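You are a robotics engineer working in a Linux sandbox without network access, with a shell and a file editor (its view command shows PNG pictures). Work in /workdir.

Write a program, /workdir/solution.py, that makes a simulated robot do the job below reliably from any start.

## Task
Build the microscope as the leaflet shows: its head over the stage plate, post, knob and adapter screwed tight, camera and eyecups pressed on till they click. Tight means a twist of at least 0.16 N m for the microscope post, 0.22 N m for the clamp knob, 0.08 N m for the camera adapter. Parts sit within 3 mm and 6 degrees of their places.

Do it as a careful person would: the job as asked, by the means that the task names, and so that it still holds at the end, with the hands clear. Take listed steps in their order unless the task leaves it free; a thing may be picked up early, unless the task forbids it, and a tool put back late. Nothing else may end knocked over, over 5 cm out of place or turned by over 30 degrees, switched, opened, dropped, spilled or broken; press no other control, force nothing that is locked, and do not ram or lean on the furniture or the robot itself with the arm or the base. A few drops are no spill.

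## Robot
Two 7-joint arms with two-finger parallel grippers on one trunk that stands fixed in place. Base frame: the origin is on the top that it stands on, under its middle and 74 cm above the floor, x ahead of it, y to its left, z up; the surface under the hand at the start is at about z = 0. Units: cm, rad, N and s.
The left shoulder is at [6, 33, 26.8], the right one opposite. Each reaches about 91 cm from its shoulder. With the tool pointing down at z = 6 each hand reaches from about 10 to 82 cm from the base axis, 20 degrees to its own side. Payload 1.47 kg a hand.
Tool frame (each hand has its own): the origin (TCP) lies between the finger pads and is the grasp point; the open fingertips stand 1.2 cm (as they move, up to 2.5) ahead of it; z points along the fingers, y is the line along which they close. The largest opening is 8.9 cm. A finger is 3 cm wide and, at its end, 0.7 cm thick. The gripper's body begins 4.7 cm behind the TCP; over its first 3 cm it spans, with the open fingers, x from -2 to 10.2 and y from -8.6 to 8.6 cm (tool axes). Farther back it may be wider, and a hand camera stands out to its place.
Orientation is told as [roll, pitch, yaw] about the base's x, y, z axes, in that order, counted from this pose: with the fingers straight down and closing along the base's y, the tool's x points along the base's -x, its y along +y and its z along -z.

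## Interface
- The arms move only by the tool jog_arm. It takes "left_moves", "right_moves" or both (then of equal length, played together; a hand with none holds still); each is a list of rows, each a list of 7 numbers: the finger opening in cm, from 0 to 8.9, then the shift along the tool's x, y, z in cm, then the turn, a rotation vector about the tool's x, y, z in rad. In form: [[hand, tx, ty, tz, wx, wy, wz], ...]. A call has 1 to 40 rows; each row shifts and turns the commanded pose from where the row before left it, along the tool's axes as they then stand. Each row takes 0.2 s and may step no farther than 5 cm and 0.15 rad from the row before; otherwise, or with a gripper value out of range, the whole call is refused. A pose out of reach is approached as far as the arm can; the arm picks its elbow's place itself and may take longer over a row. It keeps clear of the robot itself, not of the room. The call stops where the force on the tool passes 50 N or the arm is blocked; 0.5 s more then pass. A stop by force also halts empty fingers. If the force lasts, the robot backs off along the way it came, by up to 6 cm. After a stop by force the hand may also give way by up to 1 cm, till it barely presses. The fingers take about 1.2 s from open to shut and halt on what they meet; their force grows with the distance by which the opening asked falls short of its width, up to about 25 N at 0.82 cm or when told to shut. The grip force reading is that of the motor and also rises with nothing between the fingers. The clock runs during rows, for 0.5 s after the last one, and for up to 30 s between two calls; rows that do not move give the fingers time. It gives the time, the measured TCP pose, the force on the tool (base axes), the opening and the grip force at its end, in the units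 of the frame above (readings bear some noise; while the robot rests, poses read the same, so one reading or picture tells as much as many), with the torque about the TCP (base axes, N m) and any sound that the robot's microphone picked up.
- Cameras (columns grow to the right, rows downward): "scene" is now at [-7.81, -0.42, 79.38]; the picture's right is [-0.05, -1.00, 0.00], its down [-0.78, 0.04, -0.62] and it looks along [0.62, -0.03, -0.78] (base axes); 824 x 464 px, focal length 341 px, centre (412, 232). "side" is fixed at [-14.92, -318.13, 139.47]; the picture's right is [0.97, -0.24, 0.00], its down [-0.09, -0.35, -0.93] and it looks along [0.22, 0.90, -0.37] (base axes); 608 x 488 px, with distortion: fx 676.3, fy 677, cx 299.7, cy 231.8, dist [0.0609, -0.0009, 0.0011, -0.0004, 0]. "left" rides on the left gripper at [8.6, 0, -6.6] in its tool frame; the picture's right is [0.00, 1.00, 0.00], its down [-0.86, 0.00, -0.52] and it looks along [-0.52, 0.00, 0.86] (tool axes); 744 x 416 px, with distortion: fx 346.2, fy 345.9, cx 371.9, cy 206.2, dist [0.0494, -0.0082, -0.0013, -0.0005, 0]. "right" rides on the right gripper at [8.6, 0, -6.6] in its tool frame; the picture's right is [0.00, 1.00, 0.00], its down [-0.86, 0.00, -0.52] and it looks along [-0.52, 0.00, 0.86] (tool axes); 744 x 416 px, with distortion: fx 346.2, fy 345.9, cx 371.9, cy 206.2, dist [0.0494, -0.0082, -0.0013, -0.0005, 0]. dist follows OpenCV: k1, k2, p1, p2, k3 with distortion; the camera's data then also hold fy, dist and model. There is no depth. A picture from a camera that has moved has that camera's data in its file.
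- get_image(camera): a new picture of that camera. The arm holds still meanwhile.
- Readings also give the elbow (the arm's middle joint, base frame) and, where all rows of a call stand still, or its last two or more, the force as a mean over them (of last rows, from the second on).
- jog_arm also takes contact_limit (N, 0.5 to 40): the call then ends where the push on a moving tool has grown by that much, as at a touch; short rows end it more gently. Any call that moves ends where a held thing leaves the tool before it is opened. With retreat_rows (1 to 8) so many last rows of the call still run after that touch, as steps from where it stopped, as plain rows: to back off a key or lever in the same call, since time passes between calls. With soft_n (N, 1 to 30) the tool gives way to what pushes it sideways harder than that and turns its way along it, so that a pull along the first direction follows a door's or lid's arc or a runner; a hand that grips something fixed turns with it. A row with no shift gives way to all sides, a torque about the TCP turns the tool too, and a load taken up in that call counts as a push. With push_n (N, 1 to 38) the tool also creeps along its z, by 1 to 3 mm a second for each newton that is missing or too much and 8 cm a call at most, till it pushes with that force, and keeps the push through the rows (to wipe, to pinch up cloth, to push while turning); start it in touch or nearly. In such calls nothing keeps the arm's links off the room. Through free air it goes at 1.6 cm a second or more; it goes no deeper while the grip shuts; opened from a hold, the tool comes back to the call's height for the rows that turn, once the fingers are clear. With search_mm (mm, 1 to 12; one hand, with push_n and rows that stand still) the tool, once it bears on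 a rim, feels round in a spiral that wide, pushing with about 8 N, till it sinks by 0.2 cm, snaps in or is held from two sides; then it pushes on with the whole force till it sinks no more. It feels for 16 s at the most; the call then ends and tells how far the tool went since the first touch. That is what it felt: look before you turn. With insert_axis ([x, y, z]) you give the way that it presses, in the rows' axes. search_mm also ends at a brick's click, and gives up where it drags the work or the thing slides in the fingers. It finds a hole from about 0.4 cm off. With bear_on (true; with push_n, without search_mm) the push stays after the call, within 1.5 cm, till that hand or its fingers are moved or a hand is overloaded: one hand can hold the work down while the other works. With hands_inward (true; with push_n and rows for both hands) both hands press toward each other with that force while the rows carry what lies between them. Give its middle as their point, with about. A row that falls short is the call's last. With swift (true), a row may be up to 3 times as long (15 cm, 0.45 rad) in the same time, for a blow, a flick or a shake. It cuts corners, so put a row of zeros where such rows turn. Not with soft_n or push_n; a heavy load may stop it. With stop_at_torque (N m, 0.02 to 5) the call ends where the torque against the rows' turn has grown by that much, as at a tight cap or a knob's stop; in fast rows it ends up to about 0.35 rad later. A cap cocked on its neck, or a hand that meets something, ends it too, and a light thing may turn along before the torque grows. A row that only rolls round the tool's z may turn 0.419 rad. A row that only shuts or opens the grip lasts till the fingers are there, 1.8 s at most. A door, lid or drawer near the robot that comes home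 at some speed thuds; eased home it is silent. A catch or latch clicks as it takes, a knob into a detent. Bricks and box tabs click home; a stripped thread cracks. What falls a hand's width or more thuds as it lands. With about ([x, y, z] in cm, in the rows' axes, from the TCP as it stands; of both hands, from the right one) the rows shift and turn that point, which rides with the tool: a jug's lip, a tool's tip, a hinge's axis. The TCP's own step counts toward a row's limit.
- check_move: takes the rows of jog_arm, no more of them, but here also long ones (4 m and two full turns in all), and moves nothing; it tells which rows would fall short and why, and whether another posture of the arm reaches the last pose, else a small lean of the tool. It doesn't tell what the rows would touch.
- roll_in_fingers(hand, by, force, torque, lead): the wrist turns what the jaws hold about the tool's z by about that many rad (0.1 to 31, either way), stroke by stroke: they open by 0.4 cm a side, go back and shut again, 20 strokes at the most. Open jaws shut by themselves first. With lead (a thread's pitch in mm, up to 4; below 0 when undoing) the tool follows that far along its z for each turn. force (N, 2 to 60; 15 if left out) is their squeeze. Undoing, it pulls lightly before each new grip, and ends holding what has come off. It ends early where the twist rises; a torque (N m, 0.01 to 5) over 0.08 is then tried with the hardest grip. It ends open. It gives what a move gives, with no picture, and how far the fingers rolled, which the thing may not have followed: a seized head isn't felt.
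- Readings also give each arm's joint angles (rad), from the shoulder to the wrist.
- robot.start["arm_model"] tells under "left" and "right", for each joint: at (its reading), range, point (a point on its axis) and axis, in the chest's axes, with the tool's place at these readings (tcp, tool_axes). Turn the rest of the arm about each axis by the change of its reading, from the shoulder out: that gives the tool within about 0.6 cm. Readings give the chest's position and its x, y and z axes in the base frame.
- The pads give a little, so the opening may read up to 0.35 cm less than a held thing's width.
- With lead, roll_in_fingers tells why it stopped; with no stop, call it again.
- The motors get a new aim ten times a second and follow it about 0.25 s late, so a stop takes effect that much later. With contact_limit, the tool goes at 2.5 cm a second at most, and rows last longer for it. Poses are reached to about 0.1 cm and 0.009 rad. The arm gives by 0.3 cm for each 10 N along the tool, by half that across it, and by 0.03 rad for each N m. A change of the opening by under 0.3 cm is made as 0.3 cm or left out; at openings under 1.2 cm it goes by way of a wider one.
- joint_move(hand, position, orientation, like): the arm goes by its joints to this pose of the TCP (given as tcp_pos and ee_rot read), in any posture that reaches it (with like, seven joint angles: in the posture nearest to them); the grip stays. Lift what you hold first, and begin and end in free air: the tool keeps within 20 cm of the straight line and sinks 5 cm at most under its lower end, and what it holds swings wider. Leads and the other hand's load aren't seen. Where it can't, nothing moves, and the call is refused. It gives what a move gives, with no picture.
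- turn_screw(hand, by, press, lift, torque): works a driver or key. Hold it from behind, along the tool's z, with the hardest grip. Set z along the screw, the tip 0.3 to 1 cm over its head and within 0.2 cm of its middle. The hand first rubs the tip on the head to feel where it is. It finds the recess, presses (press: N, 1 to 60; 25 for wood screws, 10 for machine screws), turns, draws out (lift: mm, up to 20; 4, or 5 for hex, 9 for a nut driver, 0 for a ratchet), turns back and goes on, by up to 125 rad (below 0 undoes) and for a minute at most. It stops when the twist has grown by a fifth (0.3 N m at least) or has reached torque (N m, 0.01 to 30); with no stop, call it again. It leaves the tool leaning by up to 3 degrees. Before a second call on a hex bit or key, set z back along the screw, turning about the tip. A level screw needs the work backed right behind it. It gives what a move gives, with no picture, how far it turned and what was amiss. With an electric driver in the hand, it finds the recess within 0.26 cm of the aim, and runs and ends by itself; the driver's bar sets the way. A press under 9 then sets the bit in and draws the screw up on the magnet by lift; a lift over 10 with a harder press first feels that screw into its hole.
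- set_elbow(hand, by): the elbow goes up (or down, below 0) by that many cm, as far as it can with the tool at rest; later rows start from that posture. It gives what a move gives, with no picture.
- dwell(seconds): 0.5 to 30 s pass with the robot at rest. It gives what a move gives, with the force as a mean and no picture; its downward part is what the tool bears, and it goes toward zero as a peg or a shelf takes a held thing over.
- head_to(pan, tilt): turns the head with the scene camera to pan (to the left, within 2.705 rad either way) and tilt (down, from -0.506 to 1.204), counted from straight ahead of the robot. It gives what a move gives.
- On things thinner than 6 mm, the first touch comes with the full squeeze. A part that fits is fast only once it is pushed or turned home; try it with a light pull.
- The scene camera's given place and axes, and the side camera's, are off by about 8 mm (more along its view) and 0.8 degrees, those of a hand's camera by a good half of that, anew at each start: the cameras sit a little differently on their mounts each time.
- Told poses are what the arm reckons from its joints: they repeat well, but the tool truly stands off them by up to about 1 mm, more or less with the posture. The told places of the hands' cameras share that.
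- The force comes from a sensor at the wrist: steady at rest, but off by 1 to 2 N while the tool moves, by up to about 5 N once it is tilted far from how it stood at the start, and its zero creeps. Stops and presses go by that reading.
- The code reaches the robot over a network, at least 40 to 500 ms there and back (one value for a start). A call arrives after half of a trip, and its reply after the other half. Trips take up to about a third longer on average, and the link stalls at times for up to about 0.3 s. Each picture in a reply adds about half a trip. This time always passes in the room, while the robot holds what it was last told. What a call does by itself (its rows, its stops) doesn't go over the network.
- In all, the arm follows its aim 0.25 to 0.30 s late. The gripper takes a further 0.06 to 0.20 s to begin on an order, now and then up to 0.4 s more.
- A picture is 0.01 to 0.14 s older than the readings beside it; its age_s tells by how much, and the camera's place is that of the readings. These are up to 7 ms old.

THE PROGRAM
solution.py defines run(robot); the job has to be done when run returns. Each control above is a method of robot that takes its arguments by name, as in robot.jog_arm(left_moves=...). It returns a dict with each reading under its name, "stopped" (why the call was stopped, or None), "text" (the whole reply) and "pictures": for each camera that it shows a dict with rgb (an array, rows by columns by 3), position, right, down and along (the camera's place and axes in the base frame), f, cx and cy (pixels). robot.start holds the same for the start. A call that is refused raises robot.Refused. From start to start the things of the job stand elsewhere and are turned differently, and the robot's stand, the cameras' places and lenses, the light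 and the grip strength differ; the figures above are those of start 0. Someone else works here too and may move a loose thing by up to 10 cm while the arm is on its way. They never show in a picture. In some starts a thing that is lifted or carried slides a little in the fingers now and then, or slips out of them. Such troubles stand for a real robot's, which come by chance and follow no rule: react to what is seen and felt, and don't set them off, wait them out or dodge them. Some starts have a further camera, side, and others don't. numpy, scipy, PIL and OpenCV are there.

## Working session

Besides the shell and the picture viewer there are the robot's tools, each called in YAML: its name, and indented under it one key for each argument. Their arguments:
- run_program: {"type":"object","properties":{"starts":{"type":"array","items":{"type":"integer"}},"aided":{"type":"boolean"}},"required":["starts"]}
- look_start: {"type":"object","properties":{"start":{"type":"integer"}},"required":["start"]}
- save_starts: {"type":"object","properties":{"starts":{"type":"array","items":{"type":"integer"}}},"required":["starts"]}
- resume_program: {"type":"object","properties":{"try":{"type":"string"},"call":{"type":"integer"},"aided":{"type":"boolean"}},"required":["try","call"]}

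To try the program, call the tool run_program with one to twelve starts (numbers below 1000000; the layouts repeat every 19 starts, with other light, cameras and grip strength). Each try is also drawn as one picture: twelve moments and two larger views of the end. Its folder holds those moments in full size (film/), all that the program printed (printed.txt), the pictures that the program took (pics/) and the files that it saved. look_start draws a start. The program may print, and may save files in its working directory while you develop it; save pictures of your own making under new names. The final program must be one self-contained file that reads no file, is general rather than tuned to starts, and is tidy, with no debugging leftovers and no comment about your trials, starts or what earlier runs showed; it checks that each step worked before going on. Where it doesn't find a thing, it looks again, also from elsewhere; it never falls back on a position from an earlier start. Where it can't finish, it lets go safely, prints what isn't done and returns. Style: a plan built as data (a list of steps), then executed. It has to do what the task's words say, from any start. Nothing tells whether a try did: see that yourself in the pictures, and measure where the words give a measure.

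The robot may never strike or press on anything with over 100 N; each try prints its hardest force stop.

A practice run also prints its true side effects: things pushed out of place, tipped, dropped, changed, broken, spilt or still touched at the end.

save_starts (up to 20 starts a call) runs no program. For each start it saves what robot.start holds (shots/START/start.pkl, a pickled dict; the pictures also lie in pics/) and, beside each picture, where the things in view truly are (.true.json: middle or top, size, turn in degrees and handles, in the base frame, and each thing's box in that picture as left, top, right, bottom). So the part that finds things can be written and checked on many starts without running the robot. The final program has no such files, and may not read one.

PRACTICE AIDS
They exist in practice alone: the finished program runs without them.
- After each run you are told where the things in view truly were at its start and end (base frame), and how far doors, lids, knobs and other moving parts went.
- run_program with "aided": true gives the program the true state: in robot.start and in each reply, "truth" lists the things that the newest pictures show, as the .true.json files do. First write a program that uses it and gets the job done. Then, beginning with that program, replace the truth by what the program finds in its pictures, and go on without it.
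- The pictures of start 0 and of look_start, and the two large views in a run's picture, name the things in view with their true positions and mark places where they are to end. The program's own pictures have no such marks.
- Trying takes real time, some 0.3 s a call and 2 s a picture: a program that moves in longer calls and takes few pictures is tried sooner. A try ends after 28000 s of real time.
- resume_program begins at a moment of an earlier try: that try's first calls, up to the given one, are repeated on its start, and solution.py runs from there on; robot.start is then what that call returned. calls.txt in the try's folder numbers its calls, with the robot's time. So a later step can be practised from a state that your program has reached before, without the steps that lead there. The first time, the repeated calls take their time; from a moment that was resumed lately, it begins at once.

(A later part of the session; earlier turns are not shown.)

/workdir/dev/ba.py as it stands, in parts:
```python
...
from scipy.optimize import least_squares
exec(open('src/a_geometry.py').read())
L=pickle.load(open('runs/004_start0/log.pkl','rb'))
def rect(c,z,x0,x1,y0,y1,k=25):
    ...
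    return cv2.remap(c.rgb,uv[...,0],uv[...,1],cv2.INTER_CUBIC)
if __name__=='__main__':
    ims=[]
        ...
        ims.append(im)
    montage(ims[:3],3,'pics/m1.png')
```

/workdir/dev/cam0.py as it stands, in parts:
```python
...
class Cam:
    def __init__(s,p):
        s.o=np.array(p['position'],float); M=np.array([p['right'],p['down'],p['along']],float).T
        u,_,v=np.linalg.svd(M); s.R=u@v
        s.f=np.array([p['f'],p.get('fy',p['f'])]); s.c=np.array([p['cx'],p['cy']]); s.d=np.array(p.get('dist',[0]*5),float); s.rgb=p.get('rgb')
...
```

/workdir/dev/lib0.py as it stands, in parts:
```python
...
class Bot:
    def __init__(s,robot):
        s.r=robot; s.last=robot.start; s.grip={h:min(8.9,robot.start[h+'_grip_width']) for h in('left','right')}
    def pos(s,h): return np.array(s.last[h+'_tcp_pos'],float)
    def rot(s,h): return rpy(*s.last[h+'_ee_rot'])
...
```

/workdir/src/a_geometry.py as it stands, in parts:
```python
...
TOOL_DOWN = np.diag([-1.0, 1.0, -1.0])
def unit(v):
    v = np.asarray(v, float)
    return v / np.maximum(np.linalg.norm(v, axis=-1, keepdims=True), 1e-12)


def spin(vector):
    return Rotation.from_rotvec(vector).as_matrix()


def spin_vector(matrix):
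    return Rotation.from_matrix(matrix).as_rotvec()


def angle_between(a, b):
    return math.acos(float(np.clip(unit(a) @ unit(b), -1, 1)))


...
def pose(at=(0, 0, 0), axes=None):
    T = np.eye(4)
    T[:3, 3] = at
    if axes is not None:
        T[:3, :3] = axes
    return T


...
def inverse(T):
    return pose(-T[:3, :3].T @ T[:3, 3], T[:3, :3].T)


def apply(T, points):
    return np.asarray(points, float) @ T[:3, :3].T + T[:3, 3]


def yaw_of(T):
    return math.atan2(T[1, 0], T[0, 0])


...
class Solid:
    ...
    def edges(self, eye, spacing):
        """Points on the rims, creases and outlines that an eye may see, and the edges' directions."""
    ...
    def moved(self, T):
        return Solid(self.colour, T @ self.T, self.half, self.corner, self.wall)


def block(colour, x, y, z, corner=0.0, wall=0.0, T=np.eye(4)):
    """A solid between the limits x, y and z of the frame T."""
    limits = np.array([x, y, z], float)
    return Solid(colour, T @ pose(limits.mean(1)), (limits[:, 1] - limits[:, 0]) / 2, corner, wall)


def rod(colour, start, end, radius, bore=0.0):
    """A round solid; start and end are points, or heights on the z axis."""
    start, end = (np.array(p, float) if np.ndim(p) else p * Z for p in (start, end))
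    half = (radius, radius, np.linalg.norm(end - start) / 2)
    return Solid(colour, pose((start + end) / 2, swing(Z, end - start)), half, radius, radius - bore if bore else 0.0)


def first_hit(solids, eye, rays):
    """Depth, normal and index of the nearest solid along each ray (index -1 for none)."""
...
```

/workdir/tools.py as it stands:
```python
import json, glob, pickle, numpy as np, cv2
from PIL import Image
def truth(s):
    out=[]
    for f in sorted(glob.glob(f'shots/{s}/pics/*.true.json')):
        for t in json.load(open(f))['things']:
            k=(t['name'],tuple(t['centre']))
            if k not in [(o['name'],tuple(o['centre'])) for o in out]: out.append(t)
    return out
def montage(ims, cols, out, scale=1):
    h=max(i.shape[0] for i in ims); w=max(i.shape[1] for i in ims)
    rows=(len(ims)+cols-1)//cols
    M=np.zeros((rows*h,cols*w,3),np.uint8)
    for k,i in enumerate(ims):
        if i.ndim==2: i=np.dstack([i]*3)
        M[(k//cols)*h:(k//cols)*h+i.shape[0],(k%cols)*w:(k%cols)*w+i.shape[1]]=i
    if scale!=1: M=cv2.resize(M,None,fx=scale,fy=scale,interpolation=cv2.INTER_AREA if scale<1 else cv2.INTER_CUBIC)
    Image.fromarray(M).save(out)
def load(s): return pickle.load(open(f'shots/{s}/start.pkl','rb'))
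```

```bash
cd /workdir; cat > src/c_vision.py <<'EOF'

# ---------------------------------------------------------------- vision

COLOURS = ('black', 'white', 'blue', 'red', 'metal', 'green')
BLACK, WHITE, BLUE, RED, METAL, GREEN = range(len(COLOURS))


def ramp(value, low, high):
    return np.clip((value - low) / (high - low), 0, 1)


class View:
    """One picture with its camera. `mount` corrects the camera's told pose; `white` is its reading of white."""

    def __init__(self, picture, tool=None, screens=(), mount=np.eye(4), white=(180.0, 180.0, 180.0)):
        u, _, v = np.linalg.svd(np.array([picture['right'], picture['down'], picture['along']], float).T)
        self.told = pose(picture['position'], u @ v)
        self.focal = np.array([picture['f'], picture.get('fy', picture['f'])], float)
        self.centre = np.array([picture['cx'], picture['cy']], float)
        self.distortion = np.array(picture.get('dist', [0.0] * 5), float)
        self.raw = np.asarray(picture['rgb'])[..., :3]
        self.size = np.array(self.raw.shape[1::-1])
        self.tool, self.screens = tool, list(screens)
        self.set_mount(mount)
        self.set_white(white)

    def set_mount(self, mount):
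        self.T = self.told @ mount
        self.eye = self.T[:3, 3]

    def set_white(self, white):
        self.rgb = cv2.GaussianBlur(self.raw.astype(np.float32), (0, 0), 0.6) / np.float32(white)
        r, g, b = cv2.split(cv2.GaussianBlur(self.rgb, (0, 0), 0.7))
        light = (r + g + b) / 3
        green = ramp((g - np.maximum(r, b)) / (g + 0.1), 0.07, 0.17)
        blue = ramp((b - np.maximum(r, g)) / (b + 0.1), 0.10, 0.22)
        red = ramp((r - np.maximum(g, b)) / (r + 0.1), 0.2, 0.35)
        grey = (1 - green) * (1 - blue) * (1 - red)
        sand = ramp((r + g - 2 * b) / (r + g + 0.2), 0.07, 0.13)
        black = grey * (1 - ramp(light, 0.33, 0.48)) * (1 - sand * ramp(light, 0.15, 0.3))
        white = grey * ramp(light, 0.25, 0.45) * (1 - sand)
        metal = ramp(light, 0.1, 0.25) * (1 - blue) * (1 - red) * (1 - 0.7 * green) * (1 - 0.7 * sand)
        self.colour = np.stack([black, white, blue, red, metal, green])

    def project(self, points, T=None):
        p = apply(inverse(self.T if T is None else T), points)
        depth = np.maximum(p[..., 2], 1e-3)
        x, y = np.clip(p[..., 0] / depth, -1.6, 1.6), np.clip(p[..., 1] / depth, -1.6, 1.6)
        k1, k2, p1, p2, k3 = self.distortion
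        rr = x * x + y * y
        gain = 1 + rr * (k1 + rr * (k2 + rr * k3))
        bent = [x * gain + 2 * p1 * x * y + p2 * (rr + 2 * x * x), y * gain + p1 * (rr + 2 * y * y) + 2 * p2 * x * y]
        return np.stack(bent, -1) * self.focal + self.centre

    def rays(self, pixels):
        K = np.array([[self.focal[0], 0, self.centre[0]], [0, self.focal[1], self.centre[1]], [0, 0, 1]])
        flat = cv2.undistortPoints(np.asarray(pixels, float).reshape(-1, 1, 2), K, self.distortion).reshape(-1, 2)
        return unit(np.c_[flat, np.ones(len(flat))]) @ self.T[:3, :3].T

    def on_level(self, pixels, z):
        rays = self.rays(pixels)
        return self.eye + rays * ((z - self.eye[2]) / rays[:, 2])[:, None]

    def inside(self, pixels, margin=3):
        return ((pixels > margin) & (pixels < self.size - 1 - margin)).all(-1)

    def read(self, image, pixels):
        """Interpolated values of an image at a two-dimensional array of pixels."""
        grid = pixels.astype(np.float32) - PIXEL_MIDDLE
        return cv2.remap(image, grid[..., 0], grid[..., 1], cv2.INTER_LINEAR, borderMode=cv2.BORDER_REPLICATE)


PIXEL_MIDDLE = np.float32(0.5)


class Outline:
    """The edges of a model at pose T that one view can see, with the colour due on each side (-1: background)."""

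    def __init__(self, view, solids, T, others=(), pitch=3.0):
        self.view = view
        eye = apply(inverse(T), view.eye)
        pixel = np.linalg.norm(eye) / view.focal[0]
        found = [s.edges(eye, pitch * pixel) for s in solids]
        points, along = (np.vstack([f[k] for f in found]) for k in (0, 1))
        owner = np.concatenate([np.full(len(f[0]), i) for i, f in enumerate(found)])
        depth, rays = np.linalg.norm(points - eye, axis=1), unit(points - eye)
        across = unit(np.cross(rays, along))
        keep = view.inside(view.project(apply(T, points))) & (np.abs((rays * along).sum(1)) < 0.97)
        colours = np.array([COLOURS.index(s.colour) for s in solids] + [-1])
        screens = [s.moved(inverse(T)) for s in [*view.screens, *others]]
        sides = []
        for sign in (-1, 1):
            sides.append(first_hit(solids, eye, unit(rays + sign * across * 0.7 / view.focal[0])))
            keep &= first_hit(screens, eye, unit(rays + sign * across * 3.0 / view.focal[0]))[0] > depth - 0.3
        (t0, n0, i0), (t1, n1, i1) = sides
        keep &= np.maximum(t0, t1) > depth - 0.1
        keep &= (i0 == owner) | (i1 == owner)
        same = colours[i0] == colours[i1]
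        keep &= ~same | ((n0 * n1).sum(1) < 0.8)
        self.points, self.across, self.owner = points[keep], across[keep], owner[keep]
        self.sides = np.c_[colours[i0], colours[i1]][keep]
        self.trust = np.where(same, 0.4, 1.0)[keep]

    def locate(self, T, camera=None):
        """The edge points' pixels and the unit normals there."""
        at = self.view.project(apply(T, self.points), camera)
        return at, unit(self.view.project(apply(T, self.points + 0.01 * self.across), camera) - at)

    def profile(self, T, reach):
        """Steps along each normal, the contrast there, and how well an edge there suits the model (0 to 1)."""
        view = self.view
        self.at, self.normal = self.locate(T)
        steps = np.arange(-reach - 2, reach + 2.1, 0.5)
        line = self.at[:, None] + steps[:, None] * self.normal[:, None]
        sideways = (self.normal[:, ::-1] * [1, -1])[:, None]
        rgb = sum(view.read(view.rgb, line + k * sideways) for k in (-1, 0, 1)) / 3
        rise = rgb[:, 6:-2] - rgb[:, 2:-6]
        contrast = np.sqrt((rise ** 2).mean(-1))
        light = np.minimum(rgb[:, 8:].mean(-1), rgb[:, :-8].mean(-1))
        suits = 1 - np.exp(-np.maximum(contrast - 0.008, 0) / (0.025 + 0.07 * light))
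        shares = {c: view.read(view.colour[c], line) for c in np.unique(self.sides) if c >= 0}
        for side, (own, other) in enumerate(((slice(None, -8), slice(8, None)), (slice(8, None), slice(None, -8)))):
            for c, share in shares.items():
                rows = self.sides[:, side] == c
                suits[rows] *= 0.2 + 0.8 * share[rows, own]
                rows &= self.sides[:, 1 - side] != c
                if c == BLACK:
                    suits[rows] *= np.where(rise[rows].mean(-1) * (1 - 2 * side) > 0, 1.0, 0.2)
                if c != METAL:
                    suits[rows] *= 1 - 0.6 * share[rows, other]
        return steps[4:-4], contrast, suits

    def search(self, T, reach):
        """Finds up to three likely edges within `reach` pixels of each point."""
        steps, contrast, suits = self.profile(T, reach + 0.5)
        before, middle, after = contrast[:, :-2], contrast[:, 1:-1], contrast[:, 2:]
        worth = np.where((middle >= before) & (middle > after), suits[:, 1:-1], 0)
        offset = steps[1:-1] + 0.25 * (before - after) / np.minimum(before - 2 * middle + after, -1e-6)
        best = np.argsort(-worth, 1)[:, :3]
        self.offsets, self.worth = np.take_along_axis(offset, best, 1), np.take_along_axis(worth, best, 1)

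    def slip(self, T, camera=None):
        """How far each point has moved along its normal since the search."""
        return ((self.view.project(apply(T, self.points), camera) - self.at) * self.normal).sum(1)

    def match(self, slip, spread):
        """Each point's miss from its likeliest edge, and the weight that it deserves."""
        miss = self.offsets - slip[:, None]
        weight = self.worth * np.exp(-0.5 * (miss / spread) ** 2)
        best = weight.argmax(1)[:, None]
        return np.take_along_axis(miss, best, 1)[:, 0], np.take_along_axis(weight, best, 1)[:, 0] * self.trust


def nudged(T, by):
    """T shifted by by[:3] and turned by by[3:], in its own axes."""
    return T @ pose(by[:3], spin(by[3:]))


def settle(outlines, slips, spread, prior, start=None):
    """The parameters for which slips(parameters), a list with one array an outline, meets the found edges.

    `prior` holds the parameters' likely sizes. Returns them with their covariance.
    """
    count = len(prior)
    values = np.zeros(count) if start is None else start
    base = slips(values)
    jacobian = np.stack([np.concatenate(slips(values + 1e-4 * e)) - np.concatenate(base) for e in np.eye(count)], 1) / 1e-4
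    for _ in range(5):
        miss, weight = map(np.concatenate, zip(*(o.match(s, spread) for o, s in zip(outlines, slips(values)))))
        weighted = jacobian.T * weight
        information = weighted @ jacobian + np.diag(1 / prior ** 2)
        values = values + np.linalg.solve(information, weighted @ miss - values / prior ** 2)
    return values, np.linalg.inv(information)
EOF
cat > dev/geo.py <<'EOF'
import sys; sys.path.insert(0,'dev'); sys.path.insert(0,'.')
from tools import *
exec(open('src/a_geometry.py').read()); exec(open('src/c_vision.py').read())
np.set_printoptions(precision=3,suppress=True,linewidth=200)
L=pickle.load(open('runs/004_start0/log.pkl','rb'))
NOM=pose([8.6,0,-6.6],np.array([[0,1,0],[-0.8556,0,-0.5176],[-0.5176,0,0.8556]]).T)
def fingers(w):
    tip=1.2+math.sqrt(5.5**2-(w/2-0.893)**2)-4.204
    return [block('black',(-1.6,1.6),sorted((s*(w/2-0.1),s*(w/2+1.4))),(tip-6,tip+0.1)) for s in(-1,1)]
def mk(l,usetool=False):
    h=l['cam']; st=l['state']; T=pose(st[h+'_tcp_pos'],Rotation.from_euler('xyz',st[h+'_ee_rot']).as_matrix()@TOOL_DOWN)
    v=View(l['pic'],T,[s.moved(T) for s in fingers(st[h+'_grip_width'])],white=(190,187,178)); v.hand=h
    if usetool: v.told=T@NOM; v.set_mount(np.eye(4))
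    return v
def overlay(o,T,k=3,pad=12,size=None):
    at,n=o.locate(T); v=o.view
    lo=np.maximum(at.min(0)-pad,0).astype(int); hi=np.minimum(at.max(0)+pad,v.size).astype(int)
    if size: k=size/max(hi-lo)
    im=cv2.resize((255*(v.raw[lo[1]:hi[1],lo[0]:hi[0]]/255.)**0.6).astype(np.uint8),None,fx=k,fy=k,interpolation=cv2.INTER_CUBIC)
    for p in at: cv2.circle(im,tuple((((p-lo)*k-0.5)*16).astype(int)),14,(255,40,0),-1,cv2.LINE_AA,4)
    return im
def dimfit(views,model,dims,free,T,pose_prior,mounts=None,reaches=(8,5,3,2,2,2),dimprior=0.5,others=()):
    dims=dict(dims); hands=sorted({v.hand for v in views}) if mounts is not None else []
    for reach in reaches:
        S=model(**dims); O=[Outline(v,S,T,others) for v in views]
        for o in O: o.search(T,reach); o.p0=o.points.copy()
        # how each point moves with each dimension
        for o in O:
            o.dP=np.zeros((len(free),)+o.points.shape)
        for j,k in enumerate(free):
            S2=model(**{**dims,k:dims[k]+1e-3})
            for o in O:
                for i,(a,b) in enumerate(zip(S,S2)):
                    m=o.owner==i; p=apply(a.back,o.p0[m]); q=p.copy(); q[:,2]*=b.half[2]/a.half[2]
                    c=np.clip(p[:,:2],-(a.half[:2]-a.corner),a.half[:2]-a.corner); r=p[:,:2]-c; rn=np.linalg.norm(r,axis=1)
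                    if a.corner:
                        inner=(rn<a.corner-a.wall/2) if a.wall else np.zeros(len(p),bool)
                        q[:,:2]=c*np.where(a.half[:2]-a.corner>1e-6,(b.half[:2]-b.corner)/np.maximum(a.half[:2]-a.corner,1e-6),1)+unit(r)*(rn+b.corner-a.corner-inner*(b.wall-a.wall))[:,None]
                    else:
                        inner=(np.abs(p[:,:2])<a.half[:2]-a.wall/2).all(1) if a.wall else np.zeros(len(p),bool)
                        q[:,:2]=p[:,:2]*(b.half[:2]-inner[:,None]*b.wall)/(a.half[:2]-inner[:,None]*a.wall)
                    o.dP[j,m]=(apply(b.T,q)-o.p0[m])/1e-3
        nf=len(free)
        def slips(x):
            out=[]
            for o in O:
                o.points=o.p0+np.tensordot(x[6:6+nf],o.dP,1); cam=None
                if hands: i=6+nf+6*hands.index(o.view.hand); cam=nudged(o.view.T,x[i:i+6])
                out.append(o.slip(nudged(T,x[:6]),cam))
            return out
        prior=np.r_[pose_prior,[dimprior]*nf,[1,1,1,.02,.02,.02]*len(hands)]
        x,C=settle(O,slips,max(0.7,reach/2.5),prior)
        res=[o.match(s,0.7) for o,s in zip(O,slips(x))]
        T=nudged(T,x[:6])
        for j,k in enumerate(free): dims[k]+=x[6+j]
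        for j,h in enumerate(hands): mounts[h]=nudged(mounts[h],x[6+nf+6*j:12+nf+6*j])
        if hands:
            for v in views: v.set_mount(mounts[v.hand])
    print('rms',np.array([np.sqrt((m*m*w).sum()/w.sum()) for m,w in res]),'support',np.array([w.sum()/o.trust.sum() for o,(m,w) in zip(O,res)]))
    print('T',T[:3,3],'yaw %.1f tilt %.1f'%(np.degrees(yaw_of(T)),np.degrees(angle_between(T[:3,2],Z))))
    print({k:f'{dims[k]:.3f}~{np.sqrt(C[6+j,6+j]):.2f}' for j,k in enumerate(free)})
    S=model(**dims); return T,dims,[Outline(v,S,T,others) for v in views]
FLAT=[1,1,1e-5,1e-5,1e-5,.1]; ROUND=[1,1,1e-5,1e-5,1e-5,1e-5]
def base(h=1.6,c=2.2,rx=0.5,ro=3.45,ri=3.0,rh=0.3,sx=-8,sr=0.4,sh=1.1,ky=6.5,kx=0.5,ko=1.0,kw=0.4,kh=1.35):
    return [block('white',(-11,11),(-8.5,8.5),(0,h),c),rod('white',(rx,0,h),(rx,0,h+rh),ro,ri),rod('metal',(sx,0,h),(sx,0,h+sh),sr)]+[block('black',(kx-ko,kx+ko),(s*ky-ko,s*ky+ko),(h,h+kh),0,kw) for s in(-1,1)]
import inspect
def defaults(f): return {k:p.default for k,p in inspect.signature(f).parameters.items()}
if __name__=='__main__':
  for usetool in (True,False):
    V=[mk(l,usetool) for l in L if l['tag']=='base']; mounts={h:np.eye(4) for h in('left','right')}
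    T,d,O=dimfit(V,base,defaults(base),[],pose([51.5,-8,0.7]),FLAT,mounts,(16,12,8,5))
    T,d,O=dimfit(V,base,d,list(d),T,FLAT,mounts)
    for h in mounts: print(h,mounts[h][:3,3],np.degrees(spin_vector(mounts[h][:3,:3])))
    for v in V:
        m={v.hand:mounts[v.hand].copy()}
        import io,contextlib
        with contextlib.redirect_stdout(io.StringIO()): T2,_,_=dimfit([v],base,d,[],T,[1,1,1,1e-5,1e-5,.1],None,(3,2,2))
        print(v.hand,T2[:3,3]-T[:3,3],'%.2f'%np.degrees(yaw_of(T2)-yaw_of(T)))
  pickle.dump(mounts,open('dev/mounts0.pkl','wb'))
  montage([overlay(O[i],T,size=800) for i in (3,4)],2,'pics/m1.png')
EOF
time python3 dev/geo.py
```

```text
rms [0.53  0.469 0.423 0.434 0.469 0.487 0.424 0.473 0.522] support [0.484 0.558 0.612 0.531 0.43  0.543 0.611 0.619 0.439]
T [51.539 -8.047  0.7  ] yaw 0.2 tilt 0.0
{}
rms [0.387 0.305 0.294 0.548 0.366 0.284 0.344 0.384 0.373] support [0.558 0.647 0.69  0.502 0.467 0.669 0.654 0.667 0.524]
T [51.515 -8.048  0.7  ] yaw 0.5 tilt 0.0
{'h': '1.683~0.01', 'c': '2.264~0.01', 'rx': '0.590~0.50', 'ro': '3.242~0.50', 'ri': '3.262~0.50', 'rh': '0.042~0.50', 'sx': '-7.751~0.01', 'sr': '0.436~0.01', 'sh': '1.232~0.03', 'ky': '6.415~0.01', 'kx': '0.612~0.00', 'ko': '1.015~0.00', 'kw': '0.303~0.01', 'kh': '1.407~0.01'}
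left [-0.21   0.146 -0.159] [ 0.129  0.397 -0.483]
right [-0.066  0.446  0.29 ] [-0.276  0.58  -0.141]
right [ 0.016  0.018 -0.05 ] -0.04
right [-0.023 -0.004 -0.01 ] 0.04
right [-0.005  0.018 -0.006] 0.04
right [ 0.057  0.018 -0.004] 0.05
right [0.012 0.006 0.018] 0.02
left [-0.018  0.001  0.008] -0.02
left [-0.027 -0.002 -0.042] -0.08
left [-0.008 -0.034 -0.005] 0.03
left [ 0.004 -0.02   0.028] -0.02
rms [0.551 0.658 0.439 0.579 0.568 0.567 0.539 0.567 0.673] support [0.434 0.4   0.538 0.358 0.369 0.415 0.473 0.507 0.266]
T [51.468 -7.997  0.7  ] yaw -0.1 tilt 0.0
{}
rms [0.229 0.235 0.278 0.385 0.373 0.644 0.647 0.388 0.626] support [0.638 0.668 0.704 0.622 0.476 0.311 0.242 0.579 0.227]
T [51.369 -8.025  0.7  ] yaw 0.3 tilt 0.0
{'h': '1.583~0.01', 'c': '2.253~0.01', 'rx': '0.659~0.01', 'ro': '3.343~0.01', 'ri': '3.073~0.01', 'rh': '0.205~0.02', 'sx': '-7.743~0.01', 'sr': '0.448~0.01', 'sh': '1.240~0.03', 'ky': '6.407~0.01', 'kx': '0.610~0.01', 'ko': '1.003~0.00', 'kw': '0.302~0.01', 'kh': '1.457~0.02'}
left [ 0.323  0.898 -0.22 ] [ 1.656 -0.532 -0.81 ]
right [0.07  0.555 0.309] [-0.161  0.269  0.079]
right [ 0.002 -0.003  0.014] -0.01
right [-0.002  0.006  0.007] -0.01
right [-0.011 -0.008 -0.009] -0.02
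right [-0.025 -0.012  0.033] 0.02
right [-0.007 -0.005 -0.015] -0.06
left [0.144 0.003 0.253] 0.54
left [ 0.247 -0.022  0.092] -0.14
left [0.044 0.004 0.047] 0.05
left [ 0.015  0.041 -0.106] 0.68
real	0m4.809s
user	0m6.691s
sys	0m0.376s
```

View /workdir/pics/m1.png

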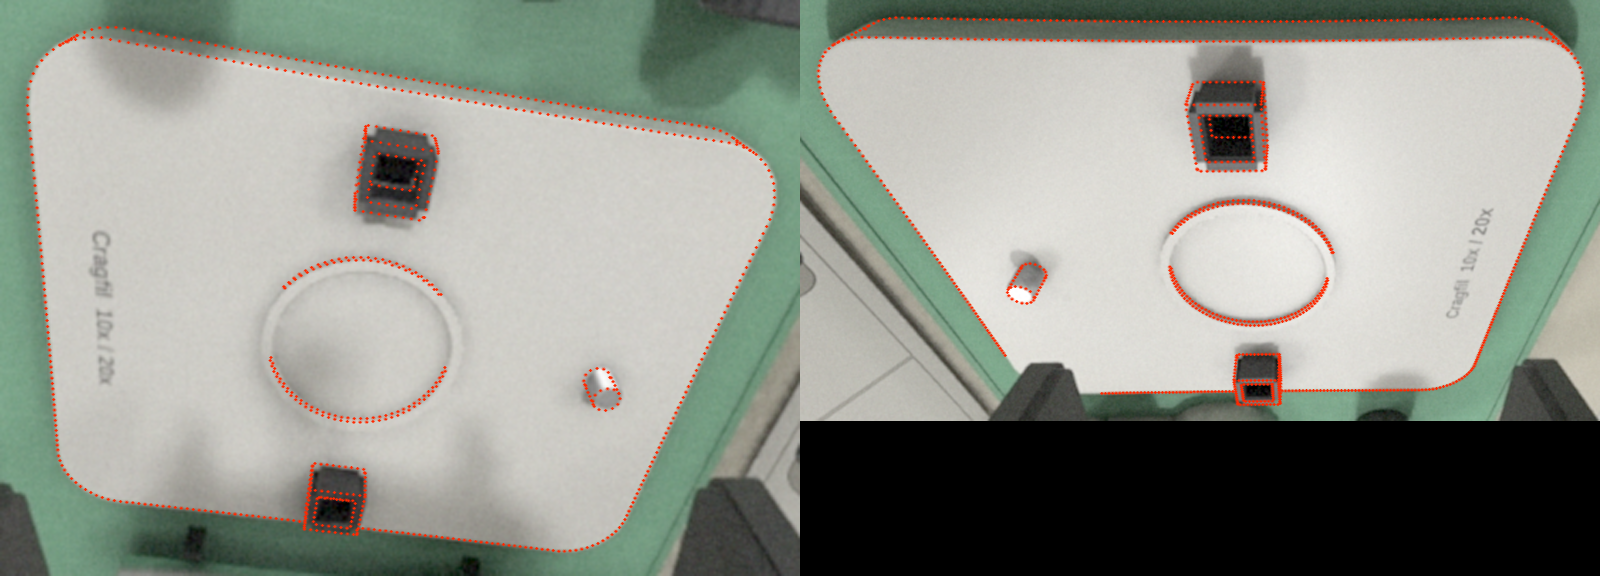

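```bash
cd /workdir
cat > dev/geo1.py <<'EOF'
import sys; sys.path.insert(0,'dev')
from geo import *
V=[mk(l) for l in L if l['tag']=='base']
mounts={'left':pose([-0.21,0.146,-0.159],spin(np.radians([0.129,0.397,-0.483]))),'right':pose([0.07,0.555,0.309],spin(np.radians([-0.161,0.269,0.079])))}
for v in V: v.set_mount(mounts[v.hand])
d={'h':1.6,'c':2.25,'rx':0.6,'ro':3.4,'ri':3.05,'rh':0.25,'sx':-7.8,'sr':0.43,'sh':1.2,'ky':6.4,'kx':0.6,'ko':1.0,'kw':0.3,'kh':1.4}
T,d,O=dimfit(V,base,d,[],pose([51.5,-8,0.7]),FLAT,mounts,(6,4,3))
T,d,O=dimfit(V,base,d,list(d),T,FLAT,mounts,(3,2,2,2))
for h in mounts: print(h,mounts[h][:3,3],np.degrees(spin_vector(mounts[h][:3,:3])))
import io,contextlib
for v in V:
    with contextlib.redirect_stdout(io.StringIO()): T2,_,_=dimfit([v],base,d,[],T,[1,1,1,1e-5,1e-5,.1],None,(3,2,2))
    print(v.hand,T2[:3,3]-T[:3,3],'%.2f'%np.degrees(yaw_of(T2)-yaw_of(T)))
pickle.dump(mounts,open('dev/mounts0.pkl','wb'))
def crop(i,P,r,size=330):
    v=mk(L[i]); v.set_mount(mounts[v.hand]); c=v.project(np.array(P,float)); R=r*346/np.linalg.norm(v.eye-P)
    M=np.array([[2*R/size,0,c[0]-R],[0,2*R/size,c[1]-R]]); im=cv2.warpAffine(v.raw,M,(size,size),flags=cv2.INTER_CUBIC|cv2.WARP_INVERSE_MAP)
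    return (255*(im/255.)**0.55).astype(np.uint8)[::-1,::-1]
montage([crop(4,[52.1,-1.6,3],2.2),crop(13,[62,-35,1.5],2.2),crop(14,[60.7,-39.5,1.2],5),crop(15,[60.7,-39.5,1.2],5),crop(13,[60.7,-39.5,1.2],5),
 crop(20,[46.2,10.5,3.2],3.5),crop(21,[46.2,10.5,3.2],3.5),crop(22,[46.2,10.5,3.2],3.5),crop(23,[54.7,11.5,1.5],2.5),crop(24,[54.7,11.5,1.5],2.5),
 crop(25,[48.1,18.5,2.6],3),crop(26,[48.1,18.5,2.6],3),crop(27,[48.1,18.5,2.6],3),crop(28,[52.1,30.3,1.9],3.2),crop(29,[52.1,30.3,1.9],3.2),
 crop(30,[68.4,24.2,1],2.6),crop(31,[68.4,24.2,1],2.6),crop(33,[67.4,12.9,.9],4),crop(22,[43,5.1,2.4],3),crop(32,[59,5.1,2.4],3)],5,'pics/m1.png')
EOF
python3 dev/geo1.py
```

```text
rms [0.284 0.333 0.376 0.506 0.446 0.614 0.617 0.557 0.711] support [0.61  0.637 0.653 0.529 0.452 0.37  0.304 0.501 0.206]
T [51.393 -8.013  0.7  ] yaw 0.2 tilt 0.0
{}
rms [0.225 0.207 0.257 0.368 0.376 0.642 0.697 0.417 0.58 ] support [0.632 0.684 0.711 0.64  0.483 0.315 0.223 0.546 0.258]
T [51.369 -8.024  0.7  ] yaw 0.2 tilt 0.0
{'h': '1.589~0.01', 'c': '2.248~0.01', 'rx': '0.625~0.01', 'ro': '3.240~0.01', 'ri': '3.148~0.01', 'rh': '0.079~0.02', 'sx': '-7.748~0.01', 'sr': '0.451~0.01', 'sh': '1.234~0.03', 'ky': '6.409~0.01', 'kx': '0.608~0.01', 'ko': '1.007~0.00', 'kw': '0.304~0.01', 'kh': '1.446~0.02'}
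left [ 0.439  0.833 -0.248] [ 1.494 -0.772 -0.818]
right [0.066 0.557 0.302] [-0.16   0.274  0.097]
right [ 0.001 -0.005  0.014] -0.01
right [0.    0.006 0.005] -0.01
right [-0.013 -0.007 -0.013] -0.01
right [-0.023 -0.014  0.031] 0.02
right [-0.007 -0.006 -0.013] -0.05
left [0.164 0.018 0.278] 0.53
left [ 0.243 -0.009  0.139] -0.11
left [0.051 0.003 0.06 ] -0.01
left [-0.008  0.037 -0.08 ] 0.66
```

View /workdir/pics/m1.png

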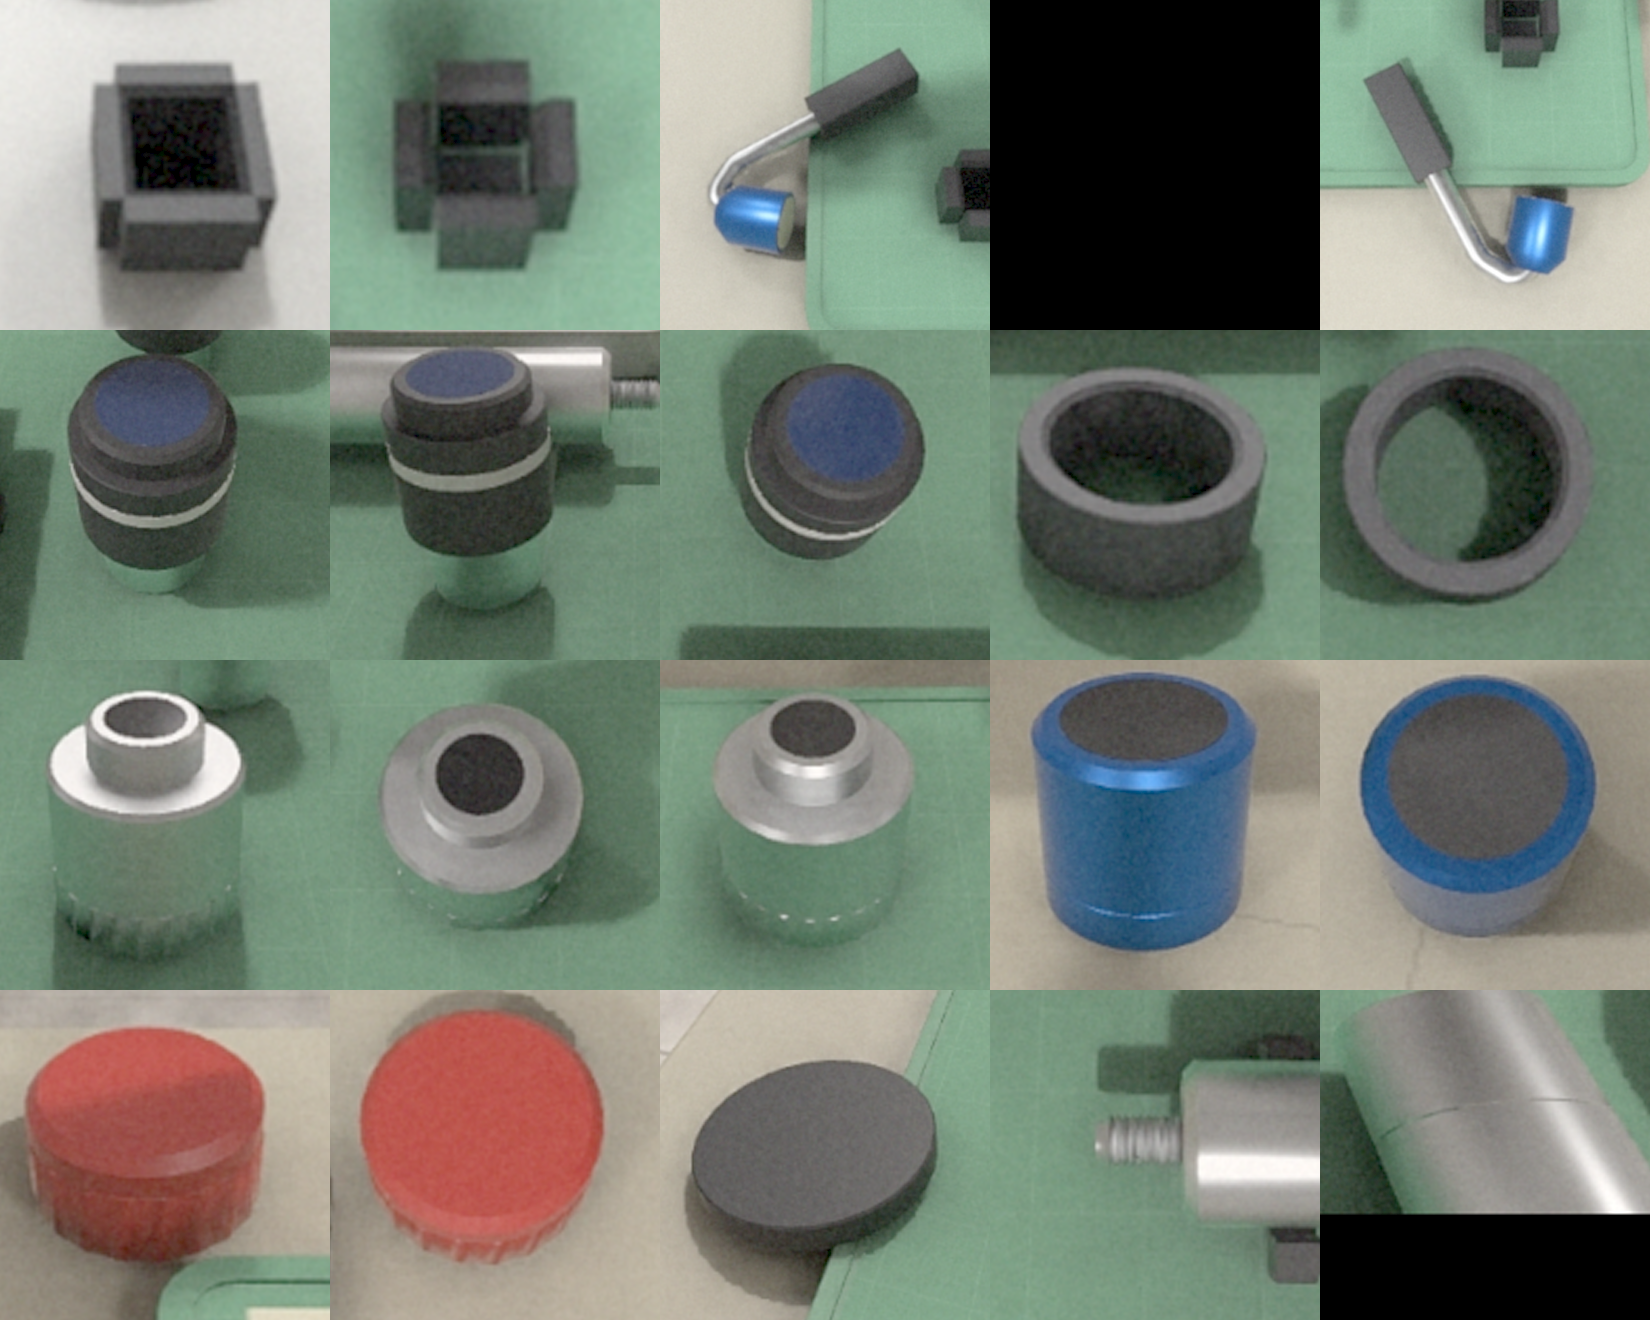

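```bash
cd /workdir; cat > dev/geo2.py <<'EOF'
import sys; sys.path.insert(0,'dev')
from geo import *
import io,contextlib
def b2(h=1.6,c=2.25,sx=-7.75,sr=0.45,sh=1.2,ky=6.4,kx=0.6,kh=1.4,ka=0.7,kb=1.0):
    return [block('white',(-11,11),(-8.5,8.5),(0,h),c),rod('metal',(sx,0,h),(sx,0,h+sh),sr)]+[block('black',(kx-a,kx+a),(s*ky-b,s*ky+b),(h,h+kh)) for s in(-1,1) for a,b in((ka,kb),(kb,ka))]
d=defaults(b2)
M0={'left':pose([-0.21,0.146,-0.159],spin(np.radians([0.129,0.397,-0.483]))),'right':pose([0.07,0.555,0.309],spin(np.radians([-0.161,0.269,0.079])))}
for usetool in (True,False):
  for h in ('left','right'):
    V=[mk(l,usetool) for l in L if l['tag']=='base' and l['cam']==h]; mounts={h:M0[h].copy()}
    for v in V: v.set_mount(mounts[v.hand])
    print('---',h,'tool' if usetool else 'told')
    with contextlib.redirect_stdout(io.StringIO()): T,_,O=dimfit(V,b2,d,[],pose([51.5,-8,0.7]),FLAT,mounts,(6,4,3))
    T,_,O=dimfit(V,b2,d,list(d),T,FLAT,mounts,(3,2,2))
    print(h,mounts[h][:3,3],np.degrees(spin_vector(mounts[h][:3,:3])))
    for v in V:
        with contextlib.redirect_stdout(io.StringIO()): T2,_,_=dimfit([v],b2,d,[],T,[1,1,1,1e-5,1e-5,.1],None,(5,3,2,2))
        print(v.hand,T2[:3,3]-T[:3,3],'%.2f'%np.degrees(yaw_of(T2)-yaw_of(T)), (v.told@inverse(NOM))[:3,3]-v.tool[:3,3],np.degrees(spin_vector((v.told@inverse(NOM))[:3,:3]@v.tool[:3,:3].T)))
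EOF
python3 dev/geo2.py
```

```text
--- left tool
rms [0.199 0.324 0.24  0.323] support [0.824 0.754 0.845 0.583]
T [51.508 -8.068  0.7  ] yaw 0.1 tilt 0.0
{'h': '1.613~0.02', 'c': '2.266~0.02', 'sx': '-7.823~0.02', 'sr': '0.492~0.01', 'sh': '1.072~0.06', 'ky': '6.410~0.01', 'kx': '0.603~0.01', 'kh': '1.403~0.03', 'ka': '0.750~0.01', 'kb': '1.026~0.01'}
left [-0.135  0.144 -0.1  ] [ 0.184  0.242 -0.141]
left [-0.007 -0.003  0.026] 0.01 [ 0. -0.  0.] [ 0. -0.  0.]
left [-0.016  0.016 -0.032] -0.05 [0. 0. 0.] [-0.  0. -0.]
left [-0.002 -0.011  0.012] 0.04 [-0. -0.  0.] [ 0. -0. -0.]
left [ 0.017 -0.002  0.043] -0.01 [0. 0. 0.] [ 0. -0. -0.]
--- right tool
rms [0.342 0.411 0.284 0.409 0.348] support [0.682 0.668 0.77  0.668 0.511]
T [51.532 -8.033  0.7  ] yaw 0.4 tilt 0.0
{'h': '1.670~0.01', 'c': '2.250~0.01', 'sx': '-7.754~0.02', 'sr': '0.433~0.01', 'sh': '1.225~0.04', 'ky': '6.410~0.01', 'kx': '0.602~0.01', 'kh': '1.370~0.02', 'ka': '0.751~0.01', 'kb': '1.025~0.00'}
right [-0.035  0.425  0.297] [-0.298  0.527 -0.092]
right [0.004 0.013 0.025] -0.06 [0. 0. 0.] [-0.  0.  0.]
right [-0.034 -0.025  0.064] 0.04 [0. 0. 0.] [-0.  0.  0.]
right [-0.023  0.013  0.068] 0.02 [-0.  0.  0.] [-0. -0. -0.]
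right [ 0.035 -0.011  0.072] 0.03 [ 0. -0.  0.] [ 0. -0.  0.]
right [0.01  0.007 0.089] -0.04 [0. 0. 0.] [0. 0. 0.]
--- left told
rms [0.213 0.203 0.248 0.27 ] support [0.822 0.811 0.843 0.603]
T [51.549 -7.964  0.7  ] yaw 0.5 tilt 0.0
{'h': '1.623~0.02', 'c': '2.264~0.02', 'sx': '-7.812~0.02', 'sr': '0.480~0.01', 'sh': '1.135~0.06', 'ky': '6.406~0.01', 'kx': '0.613~0.01', 'kh': '1.430~0.03', 'ka': '0.750~0.01', 'kb': '1.026~0.01'}
left [-0.187  0.228 -0.043] [ 0.235  0.366 -0.455]
left [ 0.007 -0.005  0.047] -0.04 [0.039 0.007 0.076] [ 0.103 -0.074 -0.01 ]
left [-0.014  0.     0.008] 0.01 [0.12  0.079 0.074] [0.054 0.006 0.064]
left [ 0.    -0.008  0.056] 0.02 [0.014 0.019 0.068] [0.093 0.058 0.004]
left [ 0.007 -0.005 -0.003] 0.04 [ 0.063  0.133 -0.007] [0.162 0.058 0.013]
--- right told
rms [0.233 0.224 0.218 0.298 0.316] support [0.736 0.771 0.796 0.728 0.527]
T [51.36  -8.025  0.7  ] yaw 0.2 tilt 0.0
{'h': '1.580~0.01', 'c': '2.237~0.01', 'sx': '-7.755~0.02', 'sr': '0.439~0.01', 'sh': '1.233~0.03', 'ky': '6.409~0.01', 'kx': '0.602~0.01', 'kh': '1.407~0.02', 'ka': '0.746~0.01', 'kb': '1.020~0.00'}
right [0.043 0.56  0.307] [-0.148  0.314  0.11 ]
right [ 0.008 -0.001 -0.001] -0.01 [-0.142  0.031 -0.027] [ 0.063 -0.013  0.028]
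right [ 0.009  0.01  -0.008] 0.02 [-0.099 -0.014 -0.065] [ 0.104 -0.091  0.011]
right [-0.004 -0.007 -0.023] 0.00 [-0.195  0.013 -0.096] [ 0.094 -0.053  0.04 ]
right [-0.011 -0.011  0.018] 0.04 [-0.202 -0.072 -0.082] [0.055 0.067 0.07 ]
right [-0.004 -0.004 -0.034] -0.00 [-0.164  0.032 -0.17 ] [0.084 0.097 0.051]
```

```bash
cd /workdir
cat > dev/geo3.py <<'EOF'
import sys; sys.path.insert(0,'dev')
from geo import *
import io,contextlib
M={'left':pose([-0.187,0.228,-0.043],spin(np.radians([0.235,0.366,-0.455]))),'right':pose([0.043,0.56,0.307],spin(np.radians([-0.148,0.314,0.11])))}
def views(ids):
    V=[mk(L[i]) for i in ids]
    for v in V: v.set_mount(M[v.hand])
    return V
def go(name,ids,model,T,prior,fixed=(),show=2,reach=(8,5,3)):
    print('==',name); V=views(ids); d=defaults(model)
    with contextlib.redirect_stdout(io.StringIO()): T,_,O=dimfit(V,model,d,[],T,prior,None,reach)
    T,d,O=dimfit(V,model,d,[k for k in d if k not in fixed],T,prior,None,(5,4,3,2,2,2))
    return [overlay(o,T,size=330) for o in O[:show]]
def eye(rb=1.15,hb=1.8,r=1.55,h1=3.3,h2=3.6,h3=4.3,rt=1.27,h=4.9,rl=0.95):
    return [rod('metal',0,hb,rb),rod('black',hb,h1,r),rod('white',h1,h2,r),rod('black',h2,h3,r),rod('black',h3,h,rt),rod('blue',h,h+0.01,rl)]
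def cup(r=1.68,b=1.3,h=1.5): return [rod('black',0,h,r,b)]
def adapter(r=1.7,h=2.9,rn=0.95,hn=3.7,rl=0.63): return [rod('metal',0,h,r),rod('metal',h,hn,rn),rod('black',hn,hn+0.01,rl)]
def camera(r=2.0,h=3.55,rt=1.6,ht=3.8): return [rod('blue',0,h,r),rod('black',h,ht,rt)]
def knob(r=1.8,h=1.8): return [rod('red',0,h,r)]
def plate(r=2.9,h=0.8): return [rod('black',0,h,r)]
def sleeve(r=1.65,b=1.3,h=11.): return [rod('black',0,h,r,b)]
def post(r=1.25,h=16.8,rs=0.4,hs=18.1): return [rod('metal',0,h,r),rod('metal',h,hs,rs)]
def arm(ro=1.9,ri=1.35,h=6.,x0=1.6,x1=5.3,w=1.9,z0=0.,z1=6.,kx=3.4,kz=3.2,kr=1.5,ky=3.7,cx=8.35,R=3.3,B=2.55,hr=1.6):
    return [rod('white',0,h,ro,ri),block('white',(x0,x1),(-w,w),(z0,z1)),rod('black',(kx,w,kz),(kx,ky,kz),kr),rod('black',(kx,-w,kz),(kx,-ky,kz),kr),rod('white',(cx,0,0),(cx,0,hr),R,B)]
def head(rn=2.4,hn=3.5,a=2.9,w=2.9,c=0.4,h=10.,rp=0.95,hp=10.8,rl=0.65,bx=3.8,bz=7.7,bw=4.8,bt=1.7,bl=1.2,bc=1.2,ty=2.9,tr=1.55,tb=1.2,tl=4.6,ang=0.785):
    F=pose((bx,0,bz),spin(Y*ang))
    return [rod('black',0,hn,rn),block('white',(-a,a),(-w,w),(hn,h),c),rod('metal',h,hp,rp),rod('black',hp,hp+0.01,rl),block('white',(-bt,bt),(-bw,bw),(-bl,bl),bc,T=F)]+[rod('black',apply(F,(0,s*ty,bl)),apply(F,(0,s*ty,tl)),tr,tb) for s in(-1,1)]
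if __name__=='__main__':
    I=[]
    I+=go('eye',[20,21,22],eye,pose([46.25,10.55,0.7]),ROUND)
    I+=go('cup',[23,24,21],cup,pose([54.75,11.55,0.7]),ROUND)
    I+=go('adapter',[25,26,27],adapter,pose([48.1,18.5,0.7]),ROUND)
    I+=go('camera',[28,29],camera,pose([52.1,30.3,0]),ROUND)
    I+=go('knob',[30,31],knob,pose([68.4,24.2,0]),ROUND)
    I+=go('sleeve',[0,1,2,3,4,5],sleeve,pose([59,-22.6,0.7]),ROUND)
    I+=go('post',[0,1,2,3,16,17,18,19,22,23],post,pose([60.35,5.1,2.4],spin(-Y*PI/2)),[1,1,1,.05,.05,1e-5])
    montage(I,5,'pics/m1.png')
    def rect(v,z,x0,x1,y0,y1,k=40):
        u,w=np.meshgrid(np.arange(y1,y0,-1/k),np.arange(x1,x0,-1/k)); im=v.read(v.raw,v.project(np.stack([w,u,np.full(u.shape,z)],-1))).copy()
        im=(255*(im/255.)**0.6).astype(np.uint8)
        for j in range(0,30): cv2.line(im,(0,j*k),(2000,j*k),(255,0,0),1); cv2.line(im,(j*k,0),(j*k,2000),(255,0,0),1)
        return im
    V=views([13,5,8,10,11,9])
    Ta=pose([40.9,-23.5,0.7]); Th=pose([45.6,-37.4,0.7],spin(Z*np.radians(-155)))
    montage([rect(V[0],1.1,56,66,-45,-34),overlay(Outline(V[1],arm(),Ta),Ta,size=450,pad=30)]+[overlay(Outline(v,head(),Th),Th,size=450,pad=30) for v in V[2:]],3,'pics/m2.png')
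EOF
python3 dev/geo3.py
```

```text
== eye
rms [0.361 0.46  0.34 ] support [0.513 0.254 0.54 ]
T [46.269 10.578  0.7  ] yaw 0.0 tilt 0.0
{'rb': '1.046~0.02', 'hb': '1.899~0.02', 'r': '1.536~0.00', 'h1': '3.434~0.01', 'h2': '3.789~0.01', 'h3': '4.452~0.01', 'rt': '1.234~0.01', 'h': '5.089~0.01', 'rl': '1.004~0.00'}
== cup
rms [0.588 0.463 0.647] support [0.262 0.272 0.243]
T [54.767 11.52   0.7  ] yaw -0.0 tilt 0.0
{'r': '1.742~0.01', 'b': '1.331~0.01', 'h': '1.496~0.01'}
== adapter
rms [0.37  0.295 0.334] support [0.472 0.564 0.503]
T [48.16 18.54  0.7 ] yaw 0.0 tilt 0.0
{'r': '1.698~0.00', 'h': '2.951~0.01', 'rn': '0.891~0.01', 'hn': '3.864~0.01', 'rl': '0.693~0.00'}
== camera
rms [0.489 0.421] support [0.497 0.49 ]
T [52.177 30.413  0.   ] yaw -0.0 tilt 0.0
{'r': '1.967~0.00', 'h': '3.794~0.01', 'rt': '1.486~0.01', 'ht': '3.936~0.01'}
== knob
rms [0.5   0.373] support [0.619 0.679]
T [68.478 24.207  0.   ] yaw -0.0 tilt 0.0
{'r': '1.782~0.00', 'h': '1.812~0.01'}
== sleeveTraceback (most recent call last):
  File "/workdir/dev/geo3.py", line 35, in <module>
    I+=go('sleeve',[0,1,2,3,4,5],sleeve,pose([59,-22.6,0.7]),ROUND)
       ~~^^^^^^^^^^^^^^^^^^^^^^^^^^^^^^^^^^^^^^^^^^^^^^^^^^^^^^^^^^
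  File "/workdir/dev/geo3.py", line 11, in go
    with contextlib.redirect_stdout(io.StringIO()): T,_,O=dimfit(V,model,d,[],T,prior,None,reach)
                                                          ~~~~~~^^^^^^^^^^^^^^^^^^^^^^^^^^^^^^^^^
  File "/workdir/dev/geo.py", line 26, in dimfit
    for o in O: o.search(T,reach); o.p0=o.points.copy()
                ~~~~~~~~^^^^^^^^^
  File "<string>", line 135, in search
  File "<string>", line 116, in profile
  File "<string>", line 116, in <genexpr>
  File "<string>", line 70, in read
cv2.error: OpenCV(4.12.0) /io/opencv/modules/imgproc/src/imgwarp.cpp:1703: error: (-215:Assertion failed) !_map1.empty() in function 'remap'
```

View /workdir/pics/m2.png

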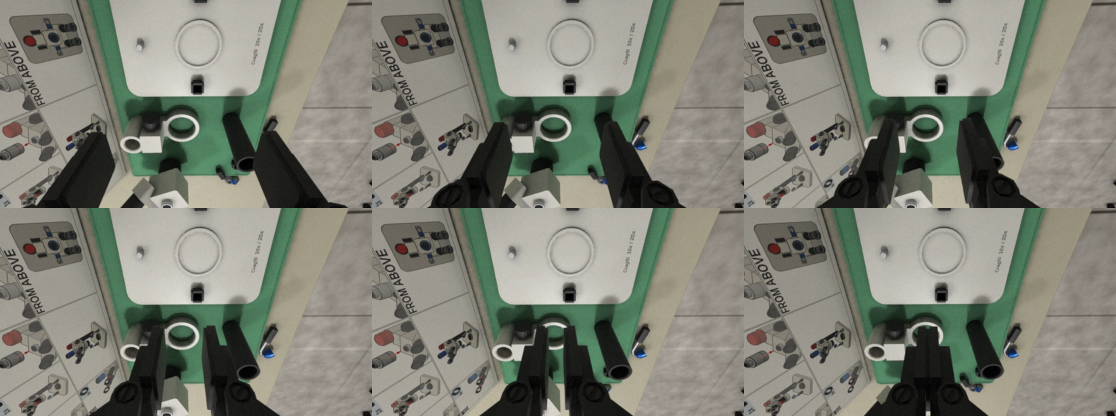

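```bash
cd /workdir; sed -i 's/S=model(\*\*dims); O=\[Outline(v,S,T,others) for v in views\]/S=model(**dims); O=[o for o in (Outline(v,S,T,others) for v in views) if len(o.points)>10]/; s/S=model(\*\*dims); return T,dims,\[Outline(v,S,T,others) for v in views\]/S=model(**dims); return T,dims,[o for o in (Outline(v,S,T,others) for v in views) if len(o.points)>10]/' dev/geo.py; python3 dev/geo3.py | tail -8
```

```text
== sleeve
rms [0.315 0.286 0.335 0.289 0.278] support [0.489 0.502 0.561 0.566 0.616]
T [ 59.029 -22.596   0.7  ] yaw -0.0 tilt 0.0
{'r': '1.679~0.00', 'b': '1.334~0.02', 'h': '10.974~0.01'}
== post
rms [0.676 0.69  0.965 0.377 0.446 0.476 0.51  0.608 0.631 0.448] support [0.221 0.362 0.161 0.529 0.411 0.441 0.395 0.214 0.153 0.306]
T [60.123  5.249  2.411] yaw -179.9 tilt 90.1
{'r': '1.242~0.00', 'h': '16.605~0.02', 'rs': '0.333~0.01', 'hs': '18.001~0.03'}
```

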